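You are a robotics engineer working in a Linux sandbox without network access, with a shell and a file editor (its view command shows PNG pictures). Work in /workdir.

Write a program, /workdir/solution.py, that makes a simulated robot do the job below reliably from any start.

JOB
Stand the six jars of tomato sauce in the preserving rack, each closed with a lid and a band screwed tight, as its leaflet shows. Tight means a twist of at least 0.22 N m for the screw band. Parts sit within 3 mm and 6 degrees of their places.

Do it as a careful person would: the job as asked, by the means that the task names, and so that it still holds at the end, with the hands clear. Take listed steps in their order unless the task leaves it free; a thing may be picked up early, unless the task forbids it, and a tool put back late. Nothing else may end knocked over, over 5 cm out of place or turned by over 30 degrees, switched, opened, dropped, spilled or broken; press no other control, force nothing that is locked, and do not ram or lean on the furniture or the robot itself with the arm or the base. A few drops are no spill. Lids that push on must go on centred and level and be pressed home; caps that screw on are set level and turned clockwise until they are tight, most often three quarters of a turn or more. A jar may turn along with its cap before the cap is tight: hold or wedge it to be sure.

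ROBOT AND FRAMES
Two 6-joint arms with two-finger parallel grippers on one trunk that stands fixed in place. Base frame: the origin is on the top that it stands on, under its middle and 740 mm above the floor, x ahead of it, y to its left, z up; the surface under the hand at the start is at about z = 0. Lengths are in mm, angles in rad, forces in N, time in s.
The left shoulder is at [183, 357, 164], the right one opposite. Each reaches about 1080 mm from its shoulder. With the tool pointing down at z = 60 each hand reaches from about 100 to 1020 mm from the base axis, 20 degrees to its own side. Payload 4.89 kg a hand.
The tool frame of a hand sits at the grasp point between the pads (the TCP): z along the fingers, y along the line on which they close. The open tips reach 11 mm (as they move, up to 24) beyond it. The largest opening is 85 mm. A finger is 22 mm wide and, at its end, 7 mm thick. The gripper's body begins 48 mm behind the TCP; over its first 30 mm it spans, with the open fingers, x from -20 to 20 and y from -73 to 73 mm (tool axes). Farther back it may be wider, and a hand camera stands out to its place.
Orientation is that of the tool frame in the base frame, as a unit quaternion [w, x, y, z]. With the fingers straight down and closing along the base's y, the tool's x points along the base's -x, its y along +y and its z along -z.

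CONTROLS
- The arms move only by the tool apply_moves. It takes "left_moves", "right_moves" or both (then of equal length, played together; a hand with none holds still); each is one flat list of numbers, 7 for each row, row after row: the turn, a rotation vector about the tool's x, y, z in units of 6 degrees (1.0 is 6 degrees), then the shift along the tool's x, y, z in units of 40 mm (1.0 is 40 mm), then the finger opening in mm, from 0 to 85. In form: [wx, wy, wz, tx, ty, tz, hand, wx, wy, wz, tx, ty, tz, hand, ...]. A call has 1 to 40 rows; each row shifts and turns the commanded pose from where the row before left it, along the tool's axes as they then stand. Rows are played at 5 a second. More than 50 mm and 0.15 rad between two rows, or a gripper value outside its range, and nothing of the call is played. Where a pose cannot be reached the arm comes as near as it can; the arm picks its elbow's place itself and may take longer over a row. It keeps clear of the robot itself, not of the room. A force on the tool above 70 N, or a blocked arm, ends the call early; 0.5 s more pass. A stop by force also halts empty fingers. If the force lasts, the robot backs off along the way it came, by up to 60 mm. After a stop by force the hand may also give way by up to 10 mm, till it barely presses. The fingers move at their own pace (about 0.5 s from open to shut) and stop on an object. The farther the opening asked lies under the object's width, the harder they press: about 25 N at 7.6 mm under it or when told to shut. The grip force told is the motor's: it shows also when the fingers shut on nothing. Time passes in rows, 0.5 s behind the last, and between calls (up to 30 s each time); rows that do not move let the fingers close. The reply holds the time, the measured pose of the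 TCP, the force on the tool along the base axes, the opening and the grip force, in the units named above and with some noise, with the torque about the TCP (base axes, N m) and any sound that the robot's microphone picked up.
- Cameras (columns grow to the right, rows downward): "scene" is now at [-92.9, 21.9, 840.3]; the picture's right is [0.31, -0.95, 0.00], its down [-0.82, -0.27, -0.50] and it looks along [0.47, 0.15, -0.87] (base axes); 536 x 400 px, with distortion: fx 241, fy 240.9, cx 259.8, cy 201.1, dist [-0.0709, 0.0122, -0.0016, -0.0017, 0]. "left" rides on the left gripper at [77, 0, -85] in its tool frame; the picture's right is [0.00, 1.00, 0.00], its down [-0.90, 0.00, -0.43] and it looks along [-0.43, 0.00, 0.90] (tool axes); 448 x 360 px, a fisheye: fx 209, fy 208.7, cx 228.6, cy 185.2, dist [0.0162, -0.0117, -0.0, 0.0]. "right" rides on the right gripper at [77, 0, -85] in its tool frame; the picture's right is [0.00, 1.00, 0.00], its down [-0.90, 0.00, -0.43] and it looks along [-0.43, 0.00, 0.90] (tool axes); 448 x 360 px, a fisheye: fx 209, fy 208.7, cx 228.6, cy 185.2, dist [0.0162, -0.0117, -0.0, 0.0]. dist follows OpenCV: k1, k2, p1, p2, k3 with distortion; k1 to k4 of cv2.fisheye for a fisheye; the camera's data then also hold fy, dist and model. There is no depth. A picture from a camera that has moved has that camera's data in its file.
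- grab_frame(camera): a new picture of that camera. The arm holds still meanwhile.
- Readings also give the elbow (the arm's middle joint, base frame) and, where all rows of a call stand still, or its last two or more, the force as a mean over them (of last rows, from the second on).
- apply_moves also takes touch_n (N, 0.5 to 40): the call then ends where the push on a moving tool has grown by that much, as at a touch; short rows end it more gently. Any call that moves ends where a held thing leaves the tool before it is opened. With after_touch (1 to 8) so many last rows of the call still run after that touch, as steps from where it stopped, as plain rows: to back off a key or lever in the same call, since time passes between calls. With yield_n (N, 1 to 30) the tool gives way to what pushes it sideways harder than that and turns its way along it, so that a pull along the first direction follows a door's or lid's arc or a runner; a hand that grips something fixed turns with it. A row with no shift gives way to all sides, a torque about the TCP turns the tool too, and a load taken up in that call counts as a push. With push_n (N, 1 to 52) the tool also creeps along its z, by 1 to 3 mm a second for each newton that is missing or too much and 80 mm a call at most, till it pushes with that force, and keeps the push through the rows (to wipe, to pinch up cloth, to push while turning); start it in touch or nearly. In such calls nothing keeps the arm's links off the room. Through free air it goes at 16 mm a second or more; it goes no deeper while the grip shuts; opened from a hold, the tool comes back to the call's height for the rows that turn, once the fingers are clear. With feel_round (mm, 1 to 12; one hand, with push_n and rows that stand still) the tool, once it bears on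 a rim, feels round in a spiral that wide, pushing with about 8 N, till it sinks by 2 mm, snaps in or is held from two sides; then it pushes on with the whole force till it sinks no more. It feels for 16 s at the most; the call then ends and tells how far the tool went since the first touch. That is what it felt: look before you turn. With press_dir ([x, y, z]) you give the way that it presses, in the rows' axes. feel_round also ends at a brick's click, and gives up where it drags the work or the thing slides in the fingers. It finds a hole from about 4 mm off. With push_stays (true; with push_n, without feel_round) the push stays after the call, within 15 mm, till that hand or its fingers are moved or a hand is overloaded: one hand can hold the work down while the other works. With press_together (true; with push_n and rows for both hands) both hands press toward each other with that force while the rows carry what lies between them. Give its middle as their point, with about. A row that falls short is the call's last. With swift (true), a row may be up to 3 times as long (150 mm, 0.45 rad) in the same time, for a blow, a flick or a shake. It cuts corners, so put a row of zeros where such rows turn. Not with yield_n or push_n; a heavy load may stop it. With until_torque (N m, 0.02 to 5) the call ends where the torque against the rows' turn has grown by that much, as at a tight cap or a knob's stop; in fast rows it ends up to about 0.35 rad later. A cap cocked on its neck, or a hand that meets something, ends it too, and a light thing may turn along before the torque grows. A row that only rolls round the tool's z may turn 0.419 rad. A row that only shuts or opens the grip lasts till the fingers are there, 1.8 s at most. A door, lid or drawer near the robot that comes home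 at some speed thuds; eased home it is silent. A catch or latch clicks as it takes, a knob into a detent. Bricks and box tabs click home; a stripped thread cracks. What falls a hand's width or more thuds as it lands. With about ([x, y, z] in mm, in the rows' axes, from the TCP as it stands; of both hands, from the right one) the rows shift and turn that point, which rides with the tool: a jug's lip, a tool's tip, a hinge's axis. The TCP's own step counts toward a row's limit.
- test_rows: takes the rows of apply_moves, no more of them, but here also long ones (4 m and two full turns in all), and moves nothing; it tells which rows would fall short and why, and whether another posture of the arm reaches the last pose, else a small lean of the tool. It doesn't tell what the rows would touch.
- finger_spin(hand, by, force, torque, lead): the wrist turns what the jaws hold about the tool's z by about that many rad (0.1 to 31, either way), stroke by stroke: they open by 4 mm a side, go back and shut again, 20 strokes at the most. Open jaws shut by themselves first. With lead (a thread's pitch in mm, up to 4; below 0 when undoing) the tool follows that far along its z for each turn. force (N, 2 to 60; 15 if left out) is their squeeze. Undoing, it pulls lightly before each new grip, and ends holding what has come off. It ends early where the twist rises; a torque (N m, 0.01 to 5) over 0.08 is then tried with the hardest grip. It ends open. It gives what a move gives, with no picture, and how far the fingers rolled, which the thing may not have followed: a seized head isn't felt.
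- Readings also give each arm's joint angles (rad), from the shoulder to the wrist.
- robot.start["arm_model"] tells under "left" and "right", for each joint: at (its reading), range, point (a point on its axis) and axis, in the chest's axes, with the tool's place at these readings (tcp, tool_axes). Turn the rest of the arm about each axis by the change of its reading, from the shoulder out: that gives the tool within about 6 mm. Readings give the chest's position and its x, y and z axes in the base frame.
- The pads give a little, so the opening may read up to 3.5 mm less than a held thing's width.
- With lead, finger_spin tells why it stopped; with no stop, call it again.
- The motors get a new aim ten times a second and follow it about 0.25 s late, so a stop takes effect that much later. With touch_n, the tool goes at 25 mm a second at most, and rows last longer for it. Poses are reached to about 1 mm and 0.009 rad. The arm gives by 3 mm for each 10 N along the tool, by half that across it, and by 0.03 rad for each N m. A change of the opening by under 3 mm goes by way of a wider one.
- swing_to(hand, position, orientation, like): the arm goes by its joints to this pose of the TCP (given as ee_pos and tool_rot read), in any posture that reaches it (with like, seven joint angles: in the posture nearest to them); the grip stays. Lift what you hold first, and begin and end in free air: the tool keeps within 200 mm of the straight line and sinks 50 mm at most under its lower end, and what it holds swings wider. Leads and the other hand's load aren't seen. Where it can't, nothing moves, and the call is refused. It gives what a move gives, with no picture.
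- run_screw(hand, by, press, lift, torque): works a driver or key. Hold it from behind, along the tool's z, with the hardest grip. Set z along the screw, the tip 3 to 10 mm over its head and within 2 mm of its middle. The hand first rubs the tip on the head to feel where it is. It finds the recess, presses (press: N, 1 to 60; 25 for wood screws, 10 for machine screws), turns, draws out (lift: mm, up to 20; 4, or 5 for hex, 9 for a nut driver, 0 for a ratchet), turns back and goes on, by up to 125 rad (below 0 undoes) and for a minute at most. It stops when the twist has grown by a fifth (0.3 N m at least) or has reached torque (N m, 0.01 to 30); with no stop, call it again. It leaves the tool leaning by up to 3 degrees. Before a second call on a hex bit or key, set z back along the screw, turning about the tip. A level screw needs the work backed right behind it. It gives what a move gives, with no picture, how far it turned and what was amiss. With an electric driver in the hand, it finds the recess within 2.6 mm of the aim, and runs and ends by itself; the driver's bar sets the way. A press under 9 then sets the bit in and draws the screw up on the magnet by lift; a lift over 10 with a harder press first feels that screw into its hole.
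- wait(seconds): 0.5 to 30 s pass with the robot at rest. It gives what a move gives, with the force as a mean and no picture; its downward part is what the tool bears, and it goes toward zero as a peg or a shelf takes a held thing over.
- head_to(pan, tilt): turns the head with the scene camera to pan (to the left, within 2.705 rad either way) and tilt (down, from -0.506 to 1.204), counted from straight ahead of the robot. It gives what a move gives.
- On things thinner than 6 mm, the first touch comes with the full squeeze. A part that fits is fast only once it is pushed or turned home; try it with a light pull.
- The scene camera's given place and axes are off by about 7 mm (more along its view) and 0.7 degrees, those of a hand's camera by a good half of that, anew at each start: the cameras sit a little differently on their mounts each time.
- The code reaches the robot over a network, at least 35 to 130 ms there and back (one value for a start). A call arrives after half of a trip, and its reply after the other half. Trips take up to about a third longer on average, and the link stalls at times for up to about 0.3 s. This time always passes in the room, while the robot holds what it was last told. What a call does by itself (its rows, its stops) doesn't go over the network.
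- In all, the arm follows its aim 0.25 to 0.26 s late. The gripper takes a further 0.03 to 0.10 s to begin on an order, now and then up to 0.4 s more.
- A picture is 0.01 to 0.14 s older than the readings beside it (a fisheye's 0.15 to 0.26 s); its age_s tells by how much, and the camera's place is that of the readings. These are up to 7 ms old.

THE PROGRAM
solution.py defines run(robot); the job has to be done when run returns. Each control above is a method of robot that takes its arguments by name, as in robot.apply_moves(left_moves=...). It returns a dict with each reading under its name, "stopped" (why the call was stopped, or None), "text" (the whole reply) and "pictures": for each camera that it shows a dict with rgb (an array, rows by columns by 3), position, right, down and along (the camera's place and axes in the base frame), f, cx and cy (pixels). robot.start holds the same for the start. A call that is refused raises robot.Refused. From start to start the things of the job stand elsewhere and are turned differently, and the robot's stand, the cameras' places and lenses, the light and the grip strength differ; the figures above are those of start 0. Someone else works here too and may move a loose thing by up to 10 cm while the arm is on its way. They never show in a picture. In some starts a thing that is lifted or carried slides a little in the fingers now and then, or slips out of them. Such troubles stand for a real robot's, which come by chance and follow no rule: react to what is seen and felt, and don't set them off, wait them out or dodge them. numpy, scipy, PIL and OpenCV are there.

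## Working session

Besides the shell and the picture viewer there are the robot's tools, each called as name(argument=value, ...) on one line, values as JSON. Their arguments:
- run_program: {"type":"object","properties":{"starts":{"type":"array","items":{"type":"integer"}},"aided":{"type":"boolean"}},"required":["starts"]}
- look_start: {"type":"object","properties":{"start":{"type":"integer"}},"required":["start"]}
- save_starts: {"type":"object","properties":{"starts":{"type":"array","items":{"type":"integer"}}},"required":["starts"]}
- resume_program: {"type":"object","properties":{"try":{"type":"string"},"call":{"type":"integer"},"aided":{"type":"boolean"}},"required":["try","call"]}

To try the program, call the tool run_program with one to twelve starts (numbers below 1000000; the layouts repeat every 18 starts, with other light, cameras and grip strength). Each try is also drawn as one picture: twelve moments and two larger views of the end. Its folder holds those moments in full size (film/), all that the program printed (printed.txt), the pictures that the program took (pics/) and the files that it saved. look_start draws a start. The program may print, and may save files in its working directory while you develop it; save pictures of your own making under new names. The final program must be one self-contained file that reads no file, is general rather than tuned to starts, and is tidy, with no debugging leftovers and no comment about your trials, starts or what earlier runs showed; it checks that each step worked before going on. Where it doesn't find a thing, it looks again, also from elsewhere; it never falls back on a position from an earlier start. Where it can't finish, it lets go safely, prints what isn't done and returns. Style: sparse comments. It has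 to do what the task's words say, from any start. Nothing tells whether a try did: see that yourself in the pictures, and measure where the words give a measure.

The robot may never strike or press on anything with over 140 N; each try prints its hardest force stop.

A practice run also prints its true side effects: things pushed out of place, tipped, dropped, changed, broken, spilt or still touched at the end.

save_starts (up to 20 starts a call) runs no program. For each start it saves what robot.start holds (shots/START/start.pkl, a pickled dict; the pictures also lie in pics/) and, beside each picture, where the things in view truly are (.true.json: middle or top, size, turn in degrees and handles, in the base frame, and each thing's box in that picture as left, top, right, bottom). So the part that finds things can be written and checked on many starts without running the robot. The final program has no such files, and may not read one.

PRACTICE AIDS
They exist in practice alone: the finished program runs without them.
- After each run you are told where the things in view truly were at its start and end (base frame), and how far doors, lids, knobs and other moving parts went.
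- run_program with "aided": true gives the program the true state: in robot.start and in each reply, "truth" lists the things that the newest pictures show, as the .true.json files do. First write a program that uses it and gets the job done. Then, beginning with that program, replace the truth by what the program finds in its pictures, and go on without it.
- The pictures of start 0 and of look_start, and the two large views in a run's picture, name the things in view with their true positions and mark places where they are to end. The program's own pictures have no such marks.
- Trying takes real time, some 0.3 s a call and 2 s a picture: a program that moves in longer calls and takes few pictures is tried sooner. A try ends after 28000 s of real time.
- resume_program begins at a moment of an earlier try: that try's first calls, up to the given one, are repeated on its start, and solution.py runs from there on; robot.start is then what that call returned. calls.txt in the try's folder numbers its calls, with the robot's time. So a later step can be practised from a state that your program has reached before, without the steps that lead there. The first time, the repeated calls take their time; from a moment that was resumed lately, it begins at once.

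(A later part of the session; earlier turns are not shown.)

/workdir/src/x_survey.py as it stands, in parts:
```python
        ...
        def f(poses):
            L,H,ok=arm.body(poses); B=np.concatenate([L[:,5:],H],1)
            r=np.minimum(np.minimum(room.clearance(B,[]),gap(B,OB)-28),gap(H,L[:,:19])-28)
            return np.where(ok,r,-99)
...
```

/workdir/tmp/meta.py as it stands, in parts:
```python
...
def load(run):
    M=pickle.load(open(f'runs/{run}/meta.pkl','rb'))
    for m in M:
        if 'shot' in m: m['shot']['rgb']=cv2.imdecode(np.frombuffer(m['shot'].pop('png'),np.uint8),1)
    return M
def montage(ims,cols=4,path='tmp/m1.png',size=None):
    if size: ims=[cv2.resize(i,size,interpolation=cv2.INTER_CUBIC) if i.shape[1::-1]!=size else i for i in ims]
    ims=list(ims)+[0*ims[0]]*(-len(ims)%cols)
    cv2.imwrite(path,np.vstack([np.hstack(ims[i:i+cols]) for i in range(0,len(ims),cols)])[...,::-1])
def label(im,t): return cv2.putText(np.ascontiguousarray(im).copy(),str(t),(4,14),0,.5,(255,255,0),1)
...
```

```bash
cd /workdir; cat src/c_arm.py src/d_drive.py src/x_survey.py
```

```text
# ---------------------------------------------------------------- arms and room
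# A pose is (x, y, z, yaw, pitch). At yaw 0 the hand's camera is on the side toward -x;
# a pitch leans the fingers about their closing line.

SHOULDER_Z, UPPER_ARM, FOREARM, SIDESTEP, WRIST_LINK, HAND_LENGTH = 164., 425., 392., 134., 100., 242.
MOST_SPIN = 2.95
MARGIN = 14.



def frames(poses):
    poses = np.asarray(poses, float)
    c, s, cp, sp = np.cos(poses[..., 3]), np.sin(poses[..., 3]), np.cos(poses[..., 4]), np.sin(poses[..., 4])
    return np.stack([np.stack([-c * cp, -s * cp, sp], -1), np.stack([-s, c, 0 * c], -1),
                     np.stack([-c * sp, -s * sp, -cp], -1)], -1)


def raised(pose, by):
    return pose + np.array([0, 0, by, 0, 0])


def line(a, b, step=45., turn=0.14):
    count = max(np.linalg.norm(b[:3] - a[:3]) / step, np.linalg.norm(b[3:] - a[3:]) / turn, 1)
    return np.linspace(a, b, int(np.ceil(count - 1e-6)) + 1)


def hand_balls(opening):
    half = opening / 2
    balls = [(0, 0, -200, 42), (0, 0, -160, 42), (0, 0, -120, 45), (0, 0, -88, 38), (-42, 0, -85, 18),
             (50, 0, -103, 14), (81, 0, -93, 22)]
    for side in (-1, 1):
        balls += [(5, side * (half + 4), 13, 6), (-5, side * (half + 4), 13, 6), (0, side * (half + 6), -3, 11),
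                  (0, side * (half + 17), -28, 17), (0, side * (half / 2 + 30), -62, 22), (0, side * 16, -66, 22)]
    return np.array(balls, float)


class Arm:
    def __init__(self, name, base):
        self.name, self.base, self.side = name, np.array([base[0], base[1], 0.]), np.sign(base[1])
        self.pose = self.aim = None
        self.opening = 85.
        self.load = np.zeros((0, 4))

    def bearing(self, wrist):
        away = wrist[..., :2] - self.base[:2]
        out = np.sqrt(np.maximum((away ** 2).sum(-1) - SIDESTEP ** 2, 1.))
        return np.arctan2(away[..., 1], away[..., 0]) + self.side * np.arctan2(SIDESTEP, out), out

    def unwound(self, poses):
        """The same poses with the yaw on the turn that the wrist can reach."""
        poses = np.array(poses, float)
        bearing, _ = self.bearing(poses[..., :3] - HAND_LENGTH * frames(poses)[..., 2])
        poses[..., 3] = bearing + wrap(poses[..., 3] - bearing)
        return poses

    def parked(self, bearing):
        ahead, inward = unit(bearing), unit(bearing - self.side * np.pi / 2)
        return np.array([*(self.base[:2] + 300 * ahead + SIDESTEP * inward), 680, bearing, 0])

    def body(self, poses, opening=None, load=None):
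        """Balls (x, y, z, radius) round the links and round the hand, and which poses the joints allow."""
        axes = frames(poses)
        fingers = axes[..., 2]
        wrist = poses[:, :3] - HAND_LENGTH * fingers
        bearing, out = self.bearing(wrist)
        ahead = np.column_stack([unit(bearing), 0 * bearing])
        inward = self.side * np.cross(ahead, UP)
        link = np.cross(np.cross(ahead, UP), fingers)
        link /= np.linalg.norm(link, axis=1, keepdims=True)
        reach = out - WRIST_LINK * (link * ahead).sum(1)
        rise = wrist[:, 2] - WRIST_LINK * link[:, 2] - SHOULDER_Z
        span = np.hypot(reach, rise)
        lean = np.arctan2(reach, rise) - np.arccos(np.clip(
            (UPPER_ARM ** 2 + span ** 2 - FOREARM ** 2) / (2 * UPPER_ARM * span), -1, 1))
        spin = np.arctan2((axes[..., 1] * link).sum(1), -(axes[..., 0] * link).sum(1))
        allowed = ((span > 160) & (span < 805) & (out > 60) & (np.abs(spin) < MOST_SPIN)
                   & (np.abs(bearing) < 2.3) & (np.abs(poses[:, 3] - bearing) < np.pi + .3))

        shoulder = self.base + SHOULDER_Z * UP + 0 * ahead
        elbow = shoulder + UPPER_ARM * (np.sin(lean)[:, None] * ahead + np.cos(lean)[:, None] * UP)
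        bend = wrist - WRIST_LINK * link - SIDESTEP * inward
        links = [(shoulder + z * UP, 0, r) for z, r in ((-140, 72), (-70, 62), (15, 66))]
        links += [(shoulder, 85, 62), (shoulder, 160, 66)]
        links += [(shoulder + (elbow - shoulder) * t, 138, 52) for t in np.linspace(.15, .85, 6)]
        links += [(elbow, 160, 66), (elbow, 85, 60), (elbow, 10, 62)]
        links += [(elbow + (bend - elbow) * t, 7, 45) for t in np.linspace(.17, .85, 5)]
        links += [(bend, 0, 52), (bend, 65, 42), (bend - 10 * link, SIDESTEP, 52), (wrist, 0, 54)]
        links = np.stack([np.column_stack([at + aside * inward, np.full(len(at), r)]) for at, aside, r in links], 1)

        balls = np.vstack([hand_balls(self.opening if opening is None else opening),
                           self.load if load is None else load])
        centres = poses[:, None, :3] + balls[:, :3] @ axes.transpose(0, 2, 1)
        hand = np.concatenate([centres, np.broadcast_to(balls[:, 3:], centres.shape[:2] + (1,))], -1)
        return links, hand, allowed


def gap(a, b):
    between = np.linalg.norm(a[..., :, None, :3] - b[..., None, :, :3], axis=-1)
    return (between - a[..., :, None, 3] - b[..., None, :, 3]).min((-1, -2))


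class Room:
    CELL = 10.
    X, Y = np.arange(-150., 900., CELL), np.arange(-900., 1300., CELL)
    POLE = np.array([[0, 0, 54, 50], [-25, 0, 36, 900], [12, 0, 36, 145], [46, 0, 37, 145]], float)

    def __init__(self):
        self.left_wall = self.back_wall = 0.
        self.set_heights(np.zeros((len(self.X), len(self.Y))))

    def set_heights(self, heights):
        self.heights = heights
        free = (np.arange(40) * self.CELL)[None, None] >= heights[..., None]
        self.distance = (ndimage.distance_transform_edt(free) - .5) * self.CELL

    def clearance(self, balls, posts):
        """Least room round each set of balls; posts are upright cylinders (x, y, radius, top)."""
        centre, radius = balls[..., :3], balls[..., 3]
        cell = (centre - [self.X[0], self.Y[0], 0]) / self.CELL
        room = ndimage.map_coordinates(self.distance, np.moveaxis(cell, -1, 0), order=1, mode='nearest')
        room = np.minimum(room, np.minimum(self.left_wall - centre[..., 1], self.back_wall - centre[..., 0]))
        posts = np.vstack([self.POLE, *posts])
        beside = np.maximum(apart(centre[..., None, :], posts) - posts[:, 2], 0)
        above = np.maximum(centre[..., 2:] - posts[:, 3], 0)
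        return (np.minimum(room, np.hypot(beside, above).min(-1)) - radius).min(-1)


def find_route(start, goal, stops, clearance, toll):
    """The cheapest chain of straight, clear moves from start to goal by way of any of the stops."""
    nodes = np.vstack([start, goal, stops])
    room = clearance(nodes)
    keep = np.r_[True, True, room[2:] > MARGIN]
    nodes, need = nodes[keep], np.minimum(room[keep] - 1.5, MARGIN)
    if room[1] < 0:
        return None
    steps = nodes[:, None] - nodes[None]
    cost = np.hypot(np.linalg.norm(steps[..., :3], axis=-1), 250 * np.linalg.norm(steps[..., 3:], axis=-1)) + 40
    cost *= 1 + toll * np.maximum(nodes[:, None, 2], nodes[None, :, 2]) - toll * nodes[:2, 2].min()
    cost = np.maximum(cost, 1)
    clear = set()
    for _ in range(600):
        before = sparse.csgraph.dijkstra(cost, indices=0, return_predecessors=True)[1]
        if before[1] < 0:
            return None
        chain = [1]
        while chain[0]:
            chain.insert(0, before[chain[0]])
        for a, b in zip(chain, chain[1:]):
            if (a, b) not in clear:
                poses = line(nodes[a], nodes[b], 18, .12)
                way = np.linalg.norm(poses[:, None, :3] - nodes[[a, b], :3], axis=-1)
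                if (clearance(poses) < np.minimum((need[[a, b]] + .08 * way).min(1), MARGIN)).any():
                    cost[a, b] = cost[b, a] = 0
                    break
                clear.add((a, b))
        else:
            return nodes[chain]
    return None


class Driver:
    """Moves the arms and keeps track of what they were told and where they are."""

    def __init__(self, robot):
        self.robot, self.reading = robot, dict(robot.start)
        self.arms = [Arm(name, robot.start['arm_model'][name]['point'][0]) for name in ('left', 'right')]
        for arm in self.arms:
            self.catch_up(arm)

    def other(self, arm):
        return self.arms[arm is self.arms[0]]

    def read(self, arm, what):
        return np.array(self.reading[f'{arm.name}_{what}'], float)

    def measured(self, arm):
        return self.read(arm, 'ee_pos'), Rotation.from_quat(np.roll(self.read(arm, 'tool_rot'), -1)).as_matrix()

    def catch_up(self, arm):
        arm.aim = position, axes = self.measured(arm)
        yaw, pitch = np.arctan2(-axes[0, 1], axes[1, 1]), np.arctan2(axes[2, 0], -axes[2, 2])
        arm.pose = arm.unwound([*position, yaw, pitch])

    def rows(self, arm, poses, opening):
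        (position, axes), rows = arm.aim, []
        for pose, turned in zip(poses, frames(poses)):
            turn = Rotation.from_matrix(axes.T @ turned).as_rotvec() / np.radians(6)
            rows += [*turn, *(axes.T @ (pose[:3] - position) / 40), opening]
            position, axes = pose[:3], turned
        return [float(value) for value in rows]

    def play(self, arm, poses, opening=None, **options):
        """Runs through the poses, one a row; returns why it stopped early, if it did."""
        if opening is not None:
            arm.opening = opening
        for first in range(0, len(poses), 40):
            part = np.array(poses[first:first + 40])
            reply = self.robot.apply_moves(**{f'{arm.name}_moves': self.rows(arm, part, arm.opening)}, **options)
            self.reading.update(reply)
            arm.pose, arm.aim = part[-1], (part[-1, :3], frames(part[-1]))
            stopped = reply['stopped'] or next((key for key in reply if 'out of reach' in key), None)
            if stopped:
                self.catch_up(arm)
                return stopped
        return None

    def follow(self, arm, corners, step=45., opening=None):
        """Goes in straight lines from corner to corner and comes to rest."""
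        poses = [arm.pose]
        for corner in corners:
            poses += list(line(poses[-1], corner, step)[1:])
        poses = [(poses[0] + poses[1]) / 2, *poses[1:-1], (poses[-2] + 2 * poses[-1]) / 3, poses[-1]]
        return self.play(arm, poses, opening)

    def reachable(self, arm, corners):
        poses = np.vstack([line(a, b, 150, 1.) [1:] for a, b in zip([arm.pose, *corners], corners)])
        reply = self.robot.test_rows(**{f'{arm.name}_moves': self.rows(arm, poses[:40], arm.opening)})
        return not any('fall short' in key for key in reply)

import pickle,builtins,time
LOG=open('log.txt','w')
def log(*a): builtins.print(*a,file=LOG,flush=True)
PROBE=0
def chroma(rgb):
    L=np.log(rgb+.5); return np.stack([L[...,1]-L[...,0],L[...,2]-L[...,1]],-1)
def run(robot):
    D=Driver(robot); room=Room(); rng=np.random.default_rng(0); meta=[]
    def shot(c,tag):
        o=robot.grab_frame(camera=c); p=dict(o['pictures'][c]); p['png']=cv2.imencode('.png',p.pop('rgb'))[1].tobytes()
        meta.append(dict(tag=tag,cam=c,shot=p,truth=o.get('truth'),reading={k:v for k,v in D.reading.items() if k not in('pictures','truth','text','arm_model')}))
        return View(o['pictures'][c],np.zeros(6))
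    v=View(robot.start['pictures']['scene'],np.zeros(6))
    G=np.stack([*np.meshgrid(room.X,room.Y,indexing='ij'),np.zeros((len(room.X),len(room.Y)))],-1)
    rgb=cv2.GaussianBlur(v.rgb.astype(np.float32),(0,0),.8); w=sample(rgb,v.project(G))
    c=chroma(w); mid=(G[...,0]>0)&(G[...,0]<480)&(abs(G[...,1]-100)<400)&(w[...,0]>50); cc=c[mid]
    m=np.median(cc[cc.sum(1)<np.percentile(cc.sum(1),35)],0)
    for _ in range(5): m=cc[np.linalg.norm(cc-m,axis=1)<.1].mean(0)
    W=ndimage.binary_opening((np.linalg.norm(c-m,axis=-1)<.14)&(w[...,0]>30),np.ones((3,3)))
    room.left_wall=room.Y[W.sum(0)>=5].max()+10; room.back_wall=room.X[W.sum(1)>=10].max()+10
    log('walls',room.left_wall,room.back_wall)
    def clear(arm):
        o=D.other(arm); L,H,_=o.body(o.pose[None]); OB=np.concatenate([L,H],1)
        def f(poses):
            L,H,ok=arm.body(poses); B=np.concatenate([L[:,5:],H],1)
            r=np.minimum(np.minimum(room.clearance(B,[]),gap(B,OB)-28),gap(H,L[:,:19])-28)
            return np.where(ok,r,-99)
        return f
    def go(arm,goal):
        goal=arm.unwound(goal); t=time.time()
        k=rng.random((120,1)); stops=arm.pose*(1-k)+goal*k+rng.normal(0,1,(120,5))*[110,110,90,.4,0]
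        path=find_route(arm.pose,goal,stops,clear(arm),0)
        if path is None: log('no route',arm.name,np.round(goal,2),clear(arm)(np.array([arm.pose,goal]))); return False
        ok=D.reachable(arm,list(path[1:])); t=time.time()-t
        if not ok: log('unreachable',np.round(path,2)); return False
        s=D.follow(arm,path[1:]); p,R=D.measured(arm)
        log('go',arm.name,np.round(goal,2),len(path),'err',np.round(p-goal[:3],1),np.round(np.degrees(Rotation.from_matrix(R@frames(goal).T).as_rotvec()),2),s,'plan %.2f'%t,D.reading['clock'],D.reading[arm.name+'_joint angles'])
        return not s
    L,R=D.arms
    room.set_heights(np.where(G[...,0]>420,240.,80.))
    go(R,R.parked(-.2))
    y=room.left_wall
    for x,yy,z,yaw in((560,y-230,340,-1.0),(330,y-240,340,1.2),(520,y-560,340,1.3),(290,y-520,340,-1.4)):
        if go(L,[x,yy,z,yaw,.3]): shot('left','survey')
    shot('left','again')
    go(L,L.parked(0.)); shot('left','park'); shot('right','park')
    for pan in(.2,):
        D.reading.update(robot.head_to(pan=pan,tilt=1.15)); shot('scene','survey')
    for x,yy,z,yaw in((540,min(y-800,0),340,1.0),(300,min(y-700,150),340,-.9),(330,np.clip(y-1000,-400,-100),340,1.3)):
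        if go(R,[x,yy,z,yaw,.3]): shot('right','survey')
    room.set_heights(np.zeros(room.heights.shape)); out=[]
    if PROBE:
        rng=np.random.default_rng(int(abs(robot.start['left_ee_pos'][1]*10)))
        go(R,[380,-150,260,.3,0]); f=clear(R); R.opening=70.
        while len(out)<PROBE:
            c=[R.base[:2],[0,0],[0,0],L.base[:2]][len(out)%4]; a=rng.uniform(-1.7,1.9); r=rng.uniform(100,300)
            pose=R.unwound([*(c+r*unit(a)),rng.choice([33,62,100,140]),rng.uniform(-3.14,3.14),rng.choice([0,0,0,.25,.45,.65,-.3])])
            far=pose.copy(); far[:2]+=130*unit(a); far=R.unwound(far)
            if not(-15<f(pose[None])[0]<90) or f(line(R.pose,far)).min()<60 or abs(far[3]-pose[3])>1: continue
            ps=np.vstack([line(R.pose,far,300,1.5)[1:],pose])
            o=robot.test_rows(right_moves=D.rows(R,ps,70.))
            out.append((pose,far,L.pose,len(ps),o['text']))
        pickle.dump(out,open('probe.pkl','wb'))
    pickle.dump(meta,open('meta.pkl','wb'))
```

```bash
cd /workdir; cat tmp/meta.py tmp/det.py tmp/ba.py tmp/floor.py tmp/ring.py; ls start0/pics shots
```

```text
import pickle,cv2,numpy as np,sys
def load(run):
    M=pickle.load(open(f'runs/{run}/meta.pkl','rb'))
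    for m in M:
        if 'shot' in m: m['shot']['rgb']=cv2.imdecode(np.frombuffer(m['shot'].pop('png'),np.uint8),1)
    return M
def montage(ims,cols=4,path='tmp/m1.png',size=None):
    if size: ims=[cv2.resize(i,size,interpolation=cv2.INTER_CUBIC) if i.shape[1::-1]!=size else i for i in ims]
    ims=list(ims)+[0*ims[0]]*(-len(ims)%cols)
    cv2.imwrite(path,np.vstack([np.hstack(ims[i:i+cols]) for i in range(0,len(ims),cols)])[...,::-1])
def label(im,t): return cv2.putText(np.ascontiguousarray(im).copy(),str(t),(4,14),0,.5,(255,255,0),1)
if __name__=='__main__':
    M=load(sys.argv[1]); sel=eval(sys.argv[2]) if len(sys.argv)>2 else range(len(M))
    montage([label(M[i]['shot']['rgb'],f"{i} {M[i]['cam']} {M[i]['tag']}") for i in sel],size=(448,360))
import sys,glob,time; sys.path.insert(0,'tmp'); from meta import *; from plot import *
exec(open('src/a_head.py').read()+open('src/b_view.py').read()+open('src/b2_see.py').read())
NM={'jar':'sauce','lid':'lid','band':'band','rack':'rack'}
def views(run,tags=('survey','park')):
    M=[m for m in load(run) if m['tag'] in tags and m['cam']!='scene']; mounts={c:np.zeros(6) for c in('left','right')}
    V=[View(m['shot'],mounts[m['cam']]) for m in M]
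    for v,m in zip(V,M): v.cam=m['cam']; v.truth=m['truth']
    for c in mounts:
        t=wood_tint([v for v in V if v.cam==c])
        for v in V:
            if v.cam==c: classify(v,t)
    return V,mounts
def draw(v,S,z=2):
    im=cv2.resize(v.rgb,None,fx=z,fy=z,interpolation=cv2.INTER_CUBIC)
    for s in S:
        for p in s.edges: cv2.circle(im,tuple(map(int,(p+.5)*z)),1,dict(jar=(0,255,255),lid=(0,0,255),band=(255,0,255),rack=(0,255,0))[s.kind.name],-1)
    return im
if __name__=='__main__':
  for run in sorted(glob.glob('runs/01[12]*')):
    V,mounts=views(run[5:]); t0=time.time(); S=[[s for k in(JAR,LID,BAND,RACK) for s in detect(v,k)] for v in V]; t0=time.time()-t0
    T={(t['name'],*t['centre'][:2]) for v in V for t in v.truth}; out=[]
    for k in(JAR,LID,BAND,RACK):
        C=[]
        for s in sum(S,[]):
            if s.kind is k:
                c=next((c for c in C if apart(c[0].at,s.at)<30),None)
                C.append([s]) if c is None else c.append(s)
        tr=np.array([t[1:] for t in T if NM[k.name] in t[0]])
        out.append(k.name+' '+' '.join(str(len(c))+('' if apart(tr,c[0].at).min()<20 else '?' if k is BAND else '!(%d,%d)'%tuple(c[0].at[:2])) for c in C))
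    print(run[9:],'%.1fs'%t0,' | '.join(out))
    if len(sys.argv)>1 and run.endswith('t'+sys.argv[1]): montage([draw(v,s,1.4) for v,s in zip(V,S)],3)
import sys; sys.path.insert(0,'tmp')
exec(open('tmp/det.py').read().split("if __name__")[0])
E={k.name:[] for k in(JAR,LID,BAND,RACK)}; RES={k:[] for k in E}; OUT={}
for run in sorted(glob.glob('runs/01[12]*')):
    V,mounts=views(run[5:]); t0=time.time()
    for it in range(2):
        G=gather([s for v in V for k in(JAR,LID,BAND,RACK) for s in detect(v,k)]); P=calibrate(G,list(mounts.values()))
    T={(t['name'],*t['centre'][:2]) for v in V for t in v.truth}; e=[]
    for g,p in zip(G,P):
        k=g[0].kind; tr=np.array([t[1:] for t in T if NM[k.name] in t[0]]); d=p-tr[apart(tr,p).argmin()]
        if np.hypot(*d)<20: E[k.name].append(d); e.append(d)
        for s in g:
            s2=fit(s.view,k,[*p,0],3); 
            if s2 is None: continue
            r=p-s.view.position[:2]; ang=np.degrees(np.arctan2(np.hypot(*r),s.view.position[2])); r/=np.hypot(*r); dd=s2.at[:2]-p
            if s.view.position[2]<500: RES[k.name].append((ang,dd@r,dd@[-r[1],r[0]],s2.support))
    print(run[9:],'%.1fs'%(time.time()-t0),len(G),'mean',np.round(np.mean(e,0),2),'sd',np.round(np.std(e,0),2),*[f'{np.round(np.degrees(m[:3]),2)}{np.round(m[3:],1)}' for m in mounts.values()])
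    OUT[run[5:]]=(mounts,[(g[0].kind.name,p) for g,p in zip(G,P)])
pickle.dump(OUT,open('tmp/ba.pkl','wb'))
for k in E: print(k,np.round(np.mean(E[k],0),2),np.round(np.std(E[k],0),2),np.round(np.abs(E[k]).max(0),2),'support',np.round(np.percentile(np.array(RES[k])[:,3],[10,50,90]),2))
ims=[scatter([(np.array(RES[k])[:,[0,2]],(0,160,0)),(np.array(RES[k])[:,:2],(255,0,0))],W=450,H=400,lim=[(0,-4),(60,4)],title=k,r=1) for k in RES]
cv2.imwrite('tmp/m1.png',np.hstack(ims))
import sys; sys.path.insert(0,'tmp')
exec(open('tmp/det.py').read().split("if __name__")[0]); exec(open('src/c_arm.py').read())
OUT=pickle.load(open('tmp/ba.pkl','rb')); ims=[]
for run in sorted(glob.glob('runs/01[12]*'))[:12]:
    V,mounts=views(run[5:])
    for c in mounts: mounts[c][:]=OUT[run[5:]][0][c]
    G=level_grid(np.arange(-150.,900,5),np.arange(-900.,1300,5))
    n=sum(sample(cv2.erode(v.maps['wood'],np.ones((2,2))),v.project(G)) for v in V)
    im=np.clip(np.stack([n*250,n*100,n*40],-1),0,255).astype(np.uint8)
    ims.append(label(im[::-1,::-1],run[9:]))
montage(ims,3)
import sys; sys.path.insert(0,'tmp')
exec(open('tmp/det.py').read().split("if __name__")[0])
OUT=pickle.load(open('tmp/ba.pkl','rb')); ims=[]; acc=[];accz={z:[] for z in(4,12,16,18,20,22,24)}
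for run in sorted(glob.glob('runs/01[12]*')):
    V,mounts=views(run[5:],('survey',))
    for c in mounts: mounts[c][:]=OUT[run[5:]][0][c]
    c=[p for k,p in OUT[run[5:]][1] if k=='rack'][0]; yaw=np.radians([t['yaw'] for v in V for t in v.truth if 'rack' in t['name']][0])
    for v in V:
        if not any(s.support>.7 for s in detect(v,RACK)): continue
        g=np.arange(-115,115,.5)
        for z in accz:
            G=level_grid(g,g,z); G[...,:2]=G[...,:2]@np.array([unit(yaw),unit(yaw+np.pi/2)])+c
            L=sample(v.light,v.project(G)); accz[z].append(np.hypot(*np.gradient(L)))
            if z==20 and len(ims)<8 and len(acc)%5==0: ims.append(sample(v.rgb,v.project(G)))
        acc.append(1)
for z in(4,16,20,24):
    m=np.mean(accz[z],0); ims.append(label(np.repeat(np.clip(m/m.max()*255,0,255).astype(np.uint8)[...,None],3,2),z))
for z in accz:
    m=np.mean(accz[z],0).astype(np.float32)
    print(z,[ (R,round(100*float(np.mean([sample(m,(circle(r,0)[:,:2]+R*unit(k*np.pi/3)+115)[:,::-1]*2).mean() for k in range(6) for r in(27,31)])),2)) for R in(66,67,68,69,70)])
montage(ims)
shots:
0
1
10
11
12
13
14
15
16
17
2
3
4
5
6
7
8
9

start0/pics:
000_left.json
000_left.png
000_right.json
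000_right.png
000_scene.json
000_scene.png
```

View /workdir/start0/pics/000_scene.png

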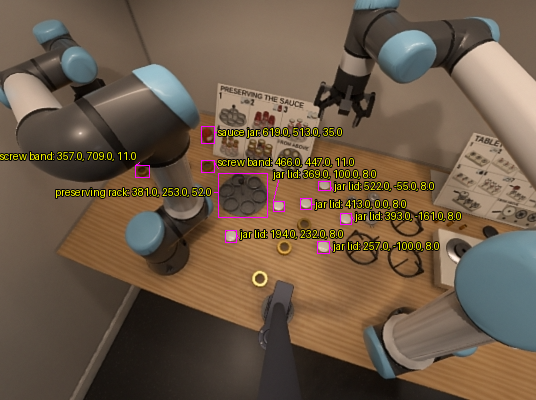

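```bash
cd /workdir; python3 tmp/floor.py; python3 - <<'E'
import pickle,numpy as np
O=pickle.load(open('tmp/ba.pkl','rb'))
for r,(m,P) in O.items():
    print(r[4:],' | '.join(k+' '+' '.join('%d,%d'%tuple(p) for kk,p in P if kk==k) for k in('rack','jar','lid','band')))
E
cat tmp/base.py | head -20
```

```text
start0 rack 379,252 | jar 212,393 107,549 426,537 570,617 618,511 318,580 | lid 194,231 370,100 413,0 522,-54 258,-100 394,-160 | band 211,33 446,696 465,446 79,81 320,-15 356,708
start2 rack 308,-51 | jar 125,151 521,325 271,110 431,139 316,201 493,-57 | lid 475,-278 230,-220 474,-142 346,-256 63,-153 291,-423 | band 222,301 430,383 464,225 210,-383 375,-347 408,-428
start5 rack 375,442 | jar 544,742 393,599 257,789 186,530 128,709 296,625 | lid 261,219 433,215 317,294 77,253 269,106 112,84 | band 474,829 165,328 174,206 264,891 389,921 399,84
start1 rack 188,214 | jar 407,96 275,440 323,559 618,555 232,606 224,520 | lid 381,238 499,105 281,5 405,18 501,245 399,-145 | band 411,340 181,-69 535,-7 371,667 519,543 316,-127
start10 rack 331,49 | jar 235,385 222,242 135,219 343,281 475,215 464,309 | lid 275,-126 495,-129 378,-219 421,-137 343,-109 150,-309 | band 503,392 160,-88 345,476 359,369 454,-235 254,-290
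start11 rack 388,58 | jar 211,436 170,217 442,256 310,472 375,382 617,391 | lid 207,-146 458,-286 309,-96 297,-195 561,-279 210,-321 | band 185,326 501,485 482,353 192,-39 350,-276 426,-179
start13 rack 365,248 | jar 193,344 311,425 157,485 475,413 312,555 442,522 | lid 231,72 466,16 448,86 104,-65 189,-24 575,-35 | band 482,643 387,648 535,562 341,69 366,-117 251,-97
start14 rack 283,141 | jar 206,305 72,246 357,312 474,382 237,471 373,390 | lid 285,-21 233,-109 393,-25 84,148 90,-126 373,-105 | band 95,43 530,508 347,525 432,-192 175,579 338,-210
start16 rack 357,-48 | jar 160,75 272,137 295,353 385,223 392,120 477,123 | lid 443,-227 161,-322 385,-303 288,-276 364,-224 535,-394 | band 113,247 387,403 459,-352 451,306 223,-426 359,-381
start17 rack 296,91 | jar 395,258 240,447 357,453 145,257 387,345 295,271 | lid 98,-148 207,-87 503,-140 346,-137 275,-81 146,-1 | band 224,350 252,-181 467,457 90,-253 230,567 232,-267
start3 rack 304,-10 | jar 143,167 433,444 153,284 413,178 443,265 67,297 | lid 358,-241 278,-182 367,-167 76,-98 78,-204 272,-363 | band 179,-214 308,222 532,281 269,419 559,-304 358,-408
start6 rack 381,-65 | jar 134,238 141,138 438,276 258,87 443,119 345,209 | lid 400,-216 352,-368 454,-292 91,-134 147,-239 528,-385 | band 226,208 586,300 246,385 241,-271 429,-405 246,-348
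start7 rack 303,142 | jar 357,313 442,597 106,220 444,388 494,513 240,587 | lid 445,-29 259,-127 352,-114 302,-49 119,39 314,-211 | band 198,400 232,-48 350,501 345,400 375,-39 221,-210
start8 rack 223,169 | jar 196,369 390,496 528,401 346,397 443,313 451,174 | lid 267,-120 276,-4 350,-8 616,-157 178,-202 327,-222 | band 477,585 182,-97 583,532 365,-104 442,-80 184,588
start9 rack 333,35 | jar 128,261 424,285 369,473 311,235 588,369 452,190 | lid 168,2 207,-175 392,-189 314,-155 147,-69 268,-296 | band 213,356 230,453 525,-237 334,388 102,-253 399,-122
import numpy as np, cv2, pickle
from scipy.spatial.transform import Rotation as Rot

def quat_R(q): return Rot.from_quat([q[1],q[2],q[3],q[0]]).as_matrix()
def R_quat(R):
    q=Rot.from_matrix(R).as_quat(); return [float(q[3]),float(q[0]),float(q[1]),float(q[2])]
DOWN=np.diag([-1.,1,-1])
def down(yaw,pitch=0.):
    return Rot.from_euler('z',yaw).as_matrix()@DOWN@Rot.from_euler('y',pitch).as_matrix()
def project(cam,P):
    P=np.asarray(P,float)-cam['position']
    x,y,z=P@cam['right'],P@cam['down'],P@cam['along']
    d=cam['dist']
    if cam['model']=='fisheye':
        r=np.hypot(x,y)+1e-9; t=np.arctan2(r,z); t2=t*t
        s=t*(1+t2*(d[0]+t2*(d[1]+t2*(d[2]+t2*d[3]))))/r
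        a,b=x*s,y*s
    else:
        x,y=x/z,y/z; r2=x*x+y*y; k=1+r2*(d[0]+r2*(d[1]+r2*d[4]))
        a=x*k+2*d[2]*x*y+d[3]*(r2+2*x*x); b=y*k+d[2]*(r2+2*y*y)+2*d[3]*x*y
```

View /workdir/tmp/m1.png

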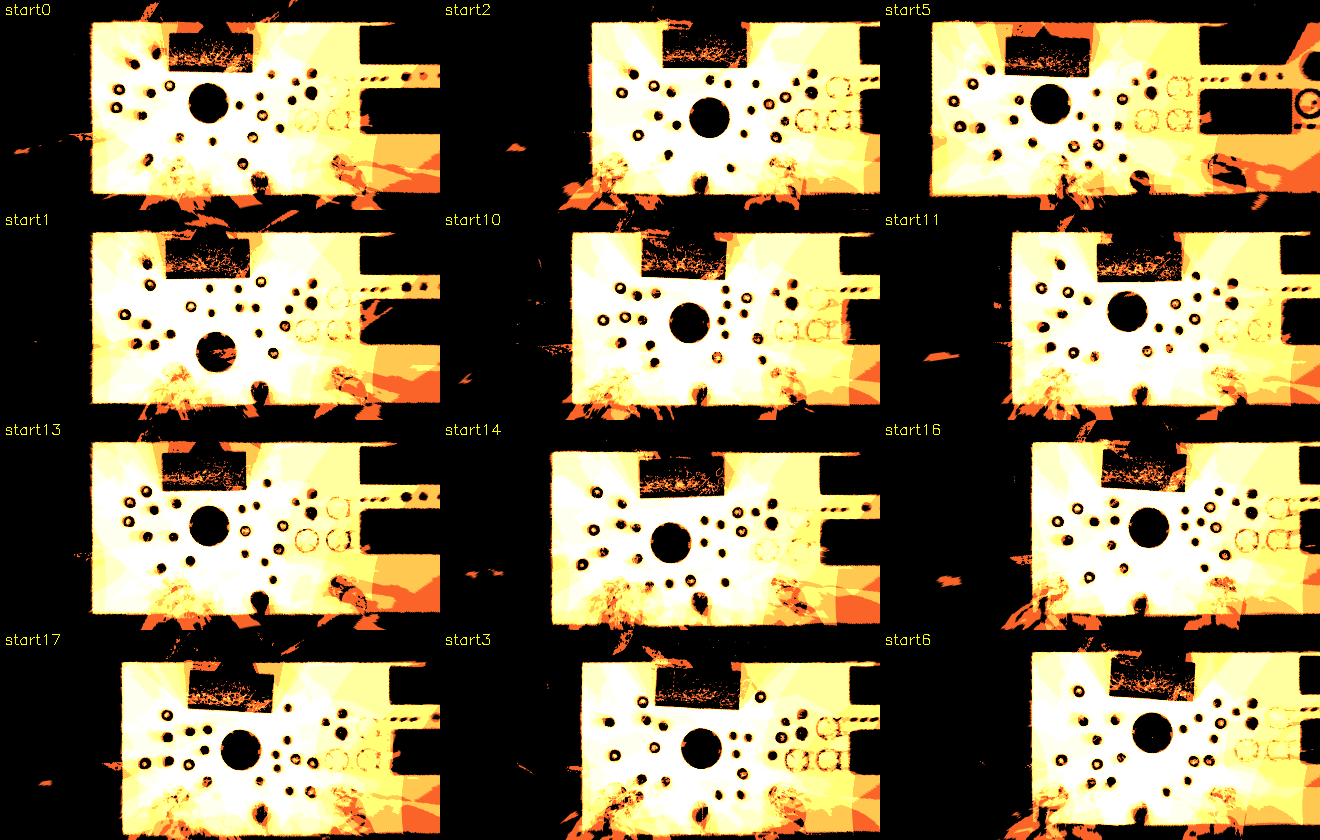

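```bash
cd /workdir; for r in runs/00*; do echo $r $(ls $r/pics | wc -l); done; python3 - <<'E'
import pickle,numpy as np
for s in range(0,18,3):
    S=pickle.load(open(f'shots/{s}/start.pkl','rb')); print(s,S['arm_model']['left']['point'][0],S['arm_model']['right']['point'][0],S['left_ee_pos'],S['right_ee_pos'])
E
python3 tmp/ring.py; ls runs/003_start4/pics | head -40
```

```text
runs/002_start4 32
runs/003_start4 36
runs/004_start4 24
runs/005_start4 4
runs/006_start4 0
runs/007_start4 0
runs/008_start4 2
runs/009_start4 2
0 [60.0, 420.0, 0.0] [60.0, -420.0, 0.0] [369.0, 729.3, 283.1] [474.4, -17.4, 384.8]
3 [60.0, 420.0, 0.0] [60.0, -420.0, 0.0] [466.0, -90.1, 308.7] [653.2, -281.9, 308.3]
6 [60.0, 420.0, 0.0] [60.0, -420.0, 0.0] [559.1, -47.5, 313.7] [420.8, -507.1, 351.4]
9 [60.0, 420.0, 0.0] [60.0, -420.0, 0.0] [388.2, -16.4, 362.1] [449.0, -482.3, 321.6]
12 [60.0, 420.0, 0.0] [60.0, -420.0, 0.0] [559.4, 44.2, 333.5] [635.0, -491.2, 295.7]
15 [60.0, 420.0, 0.0] [60.0, -420.0, 0.0] [547.3, 123.3, 281.3] [558.4, -373.1, 366.5]
4 [(66, 3.85), (67, 4.02), (68, 4.17), (69, 4.18), (70, 4.03)]
12 [(66, 4.15), (67, 4.1), (68, 3.97), (69, 3.93), (70, 3.98)]
16 [(66, 3.9), (67, 3.87), (68, 3.85), (69, 3.82), (70, 3.74)]
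18 [(66, 3.69), (67, 3.69), (68, 3.72), (69, 3.66), (70, 3.52)]
20 [(66, 3.45), (67, 3.46), (68, 3.47), (69, 3.38), (70, 3.25)]
22 [(66, 3.22), (67, 3.21), (68, 3.16), (69, 3.08), (70, 2.97)]
24 [(66, 3.02), (67, 2.96), (68, 2.88), (69, 2.79), (70, 2.73)]
000_left.json
000_left.png
000_right.json
000_right.png
000_scene.json
000_scene.png
037_right.json
037_right.png
040_right.json
040_right.png
044_right.json
044_right.png
047_right.json
047_right.png
055_left.json
055_left.png
059_left.json
059_left.png
065_right.json
065_right.png
069_right.json
069_right.png
082_left.json
082_left.png
085_left.json
085_left.png
093_right.json
093_right.png
096_right.json
096_right.png
109_left.json
109_left.png
115_right.json
115_right.png
118_right.json
118_right.pngls: cannot access 'runs/006_start4/pics': No such file or directory
ls: cannot access 'runs/007_start4/pics': No such file or directory
```

View /workdir/tmp/m1.png

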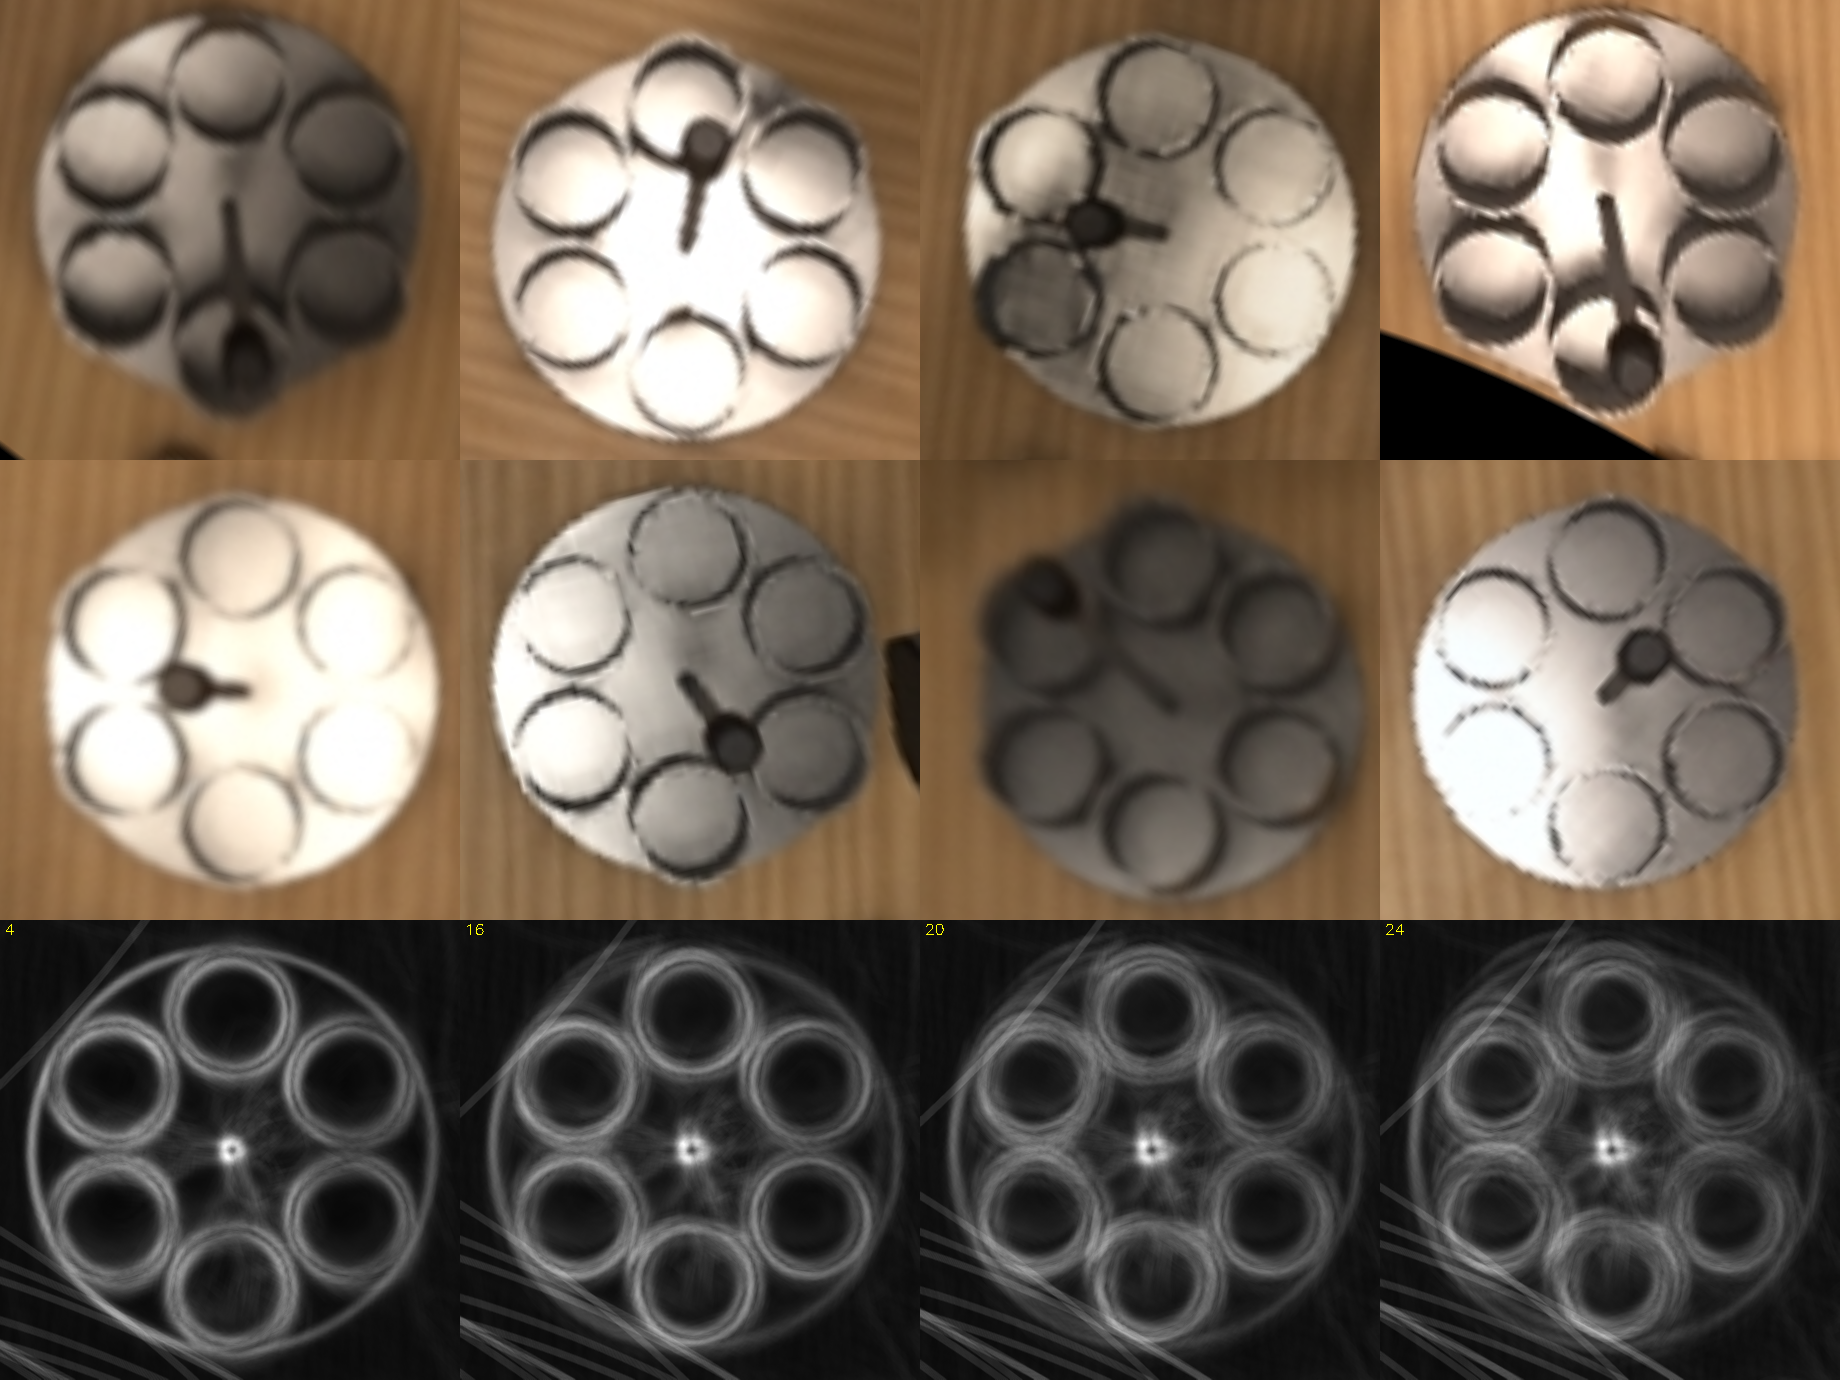

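```bash
cd /workdir; python3 - <<'E'
import sys,glob; sys.path.insert(0,'tmp'); from meta import *
F=sorted(glob.glob('runs/002_start4/pics/*.png'))[3:]+sorted(glob.glob('runs/003_start4/pics/*.png'))[3:]
F=F[::2][:16]
montage([label(cv2.imread(f)[...,::-1],f[5:8]+f[-14:-4]) for f in F],4,size=(448,360))
E
```

```text
(no output)
```

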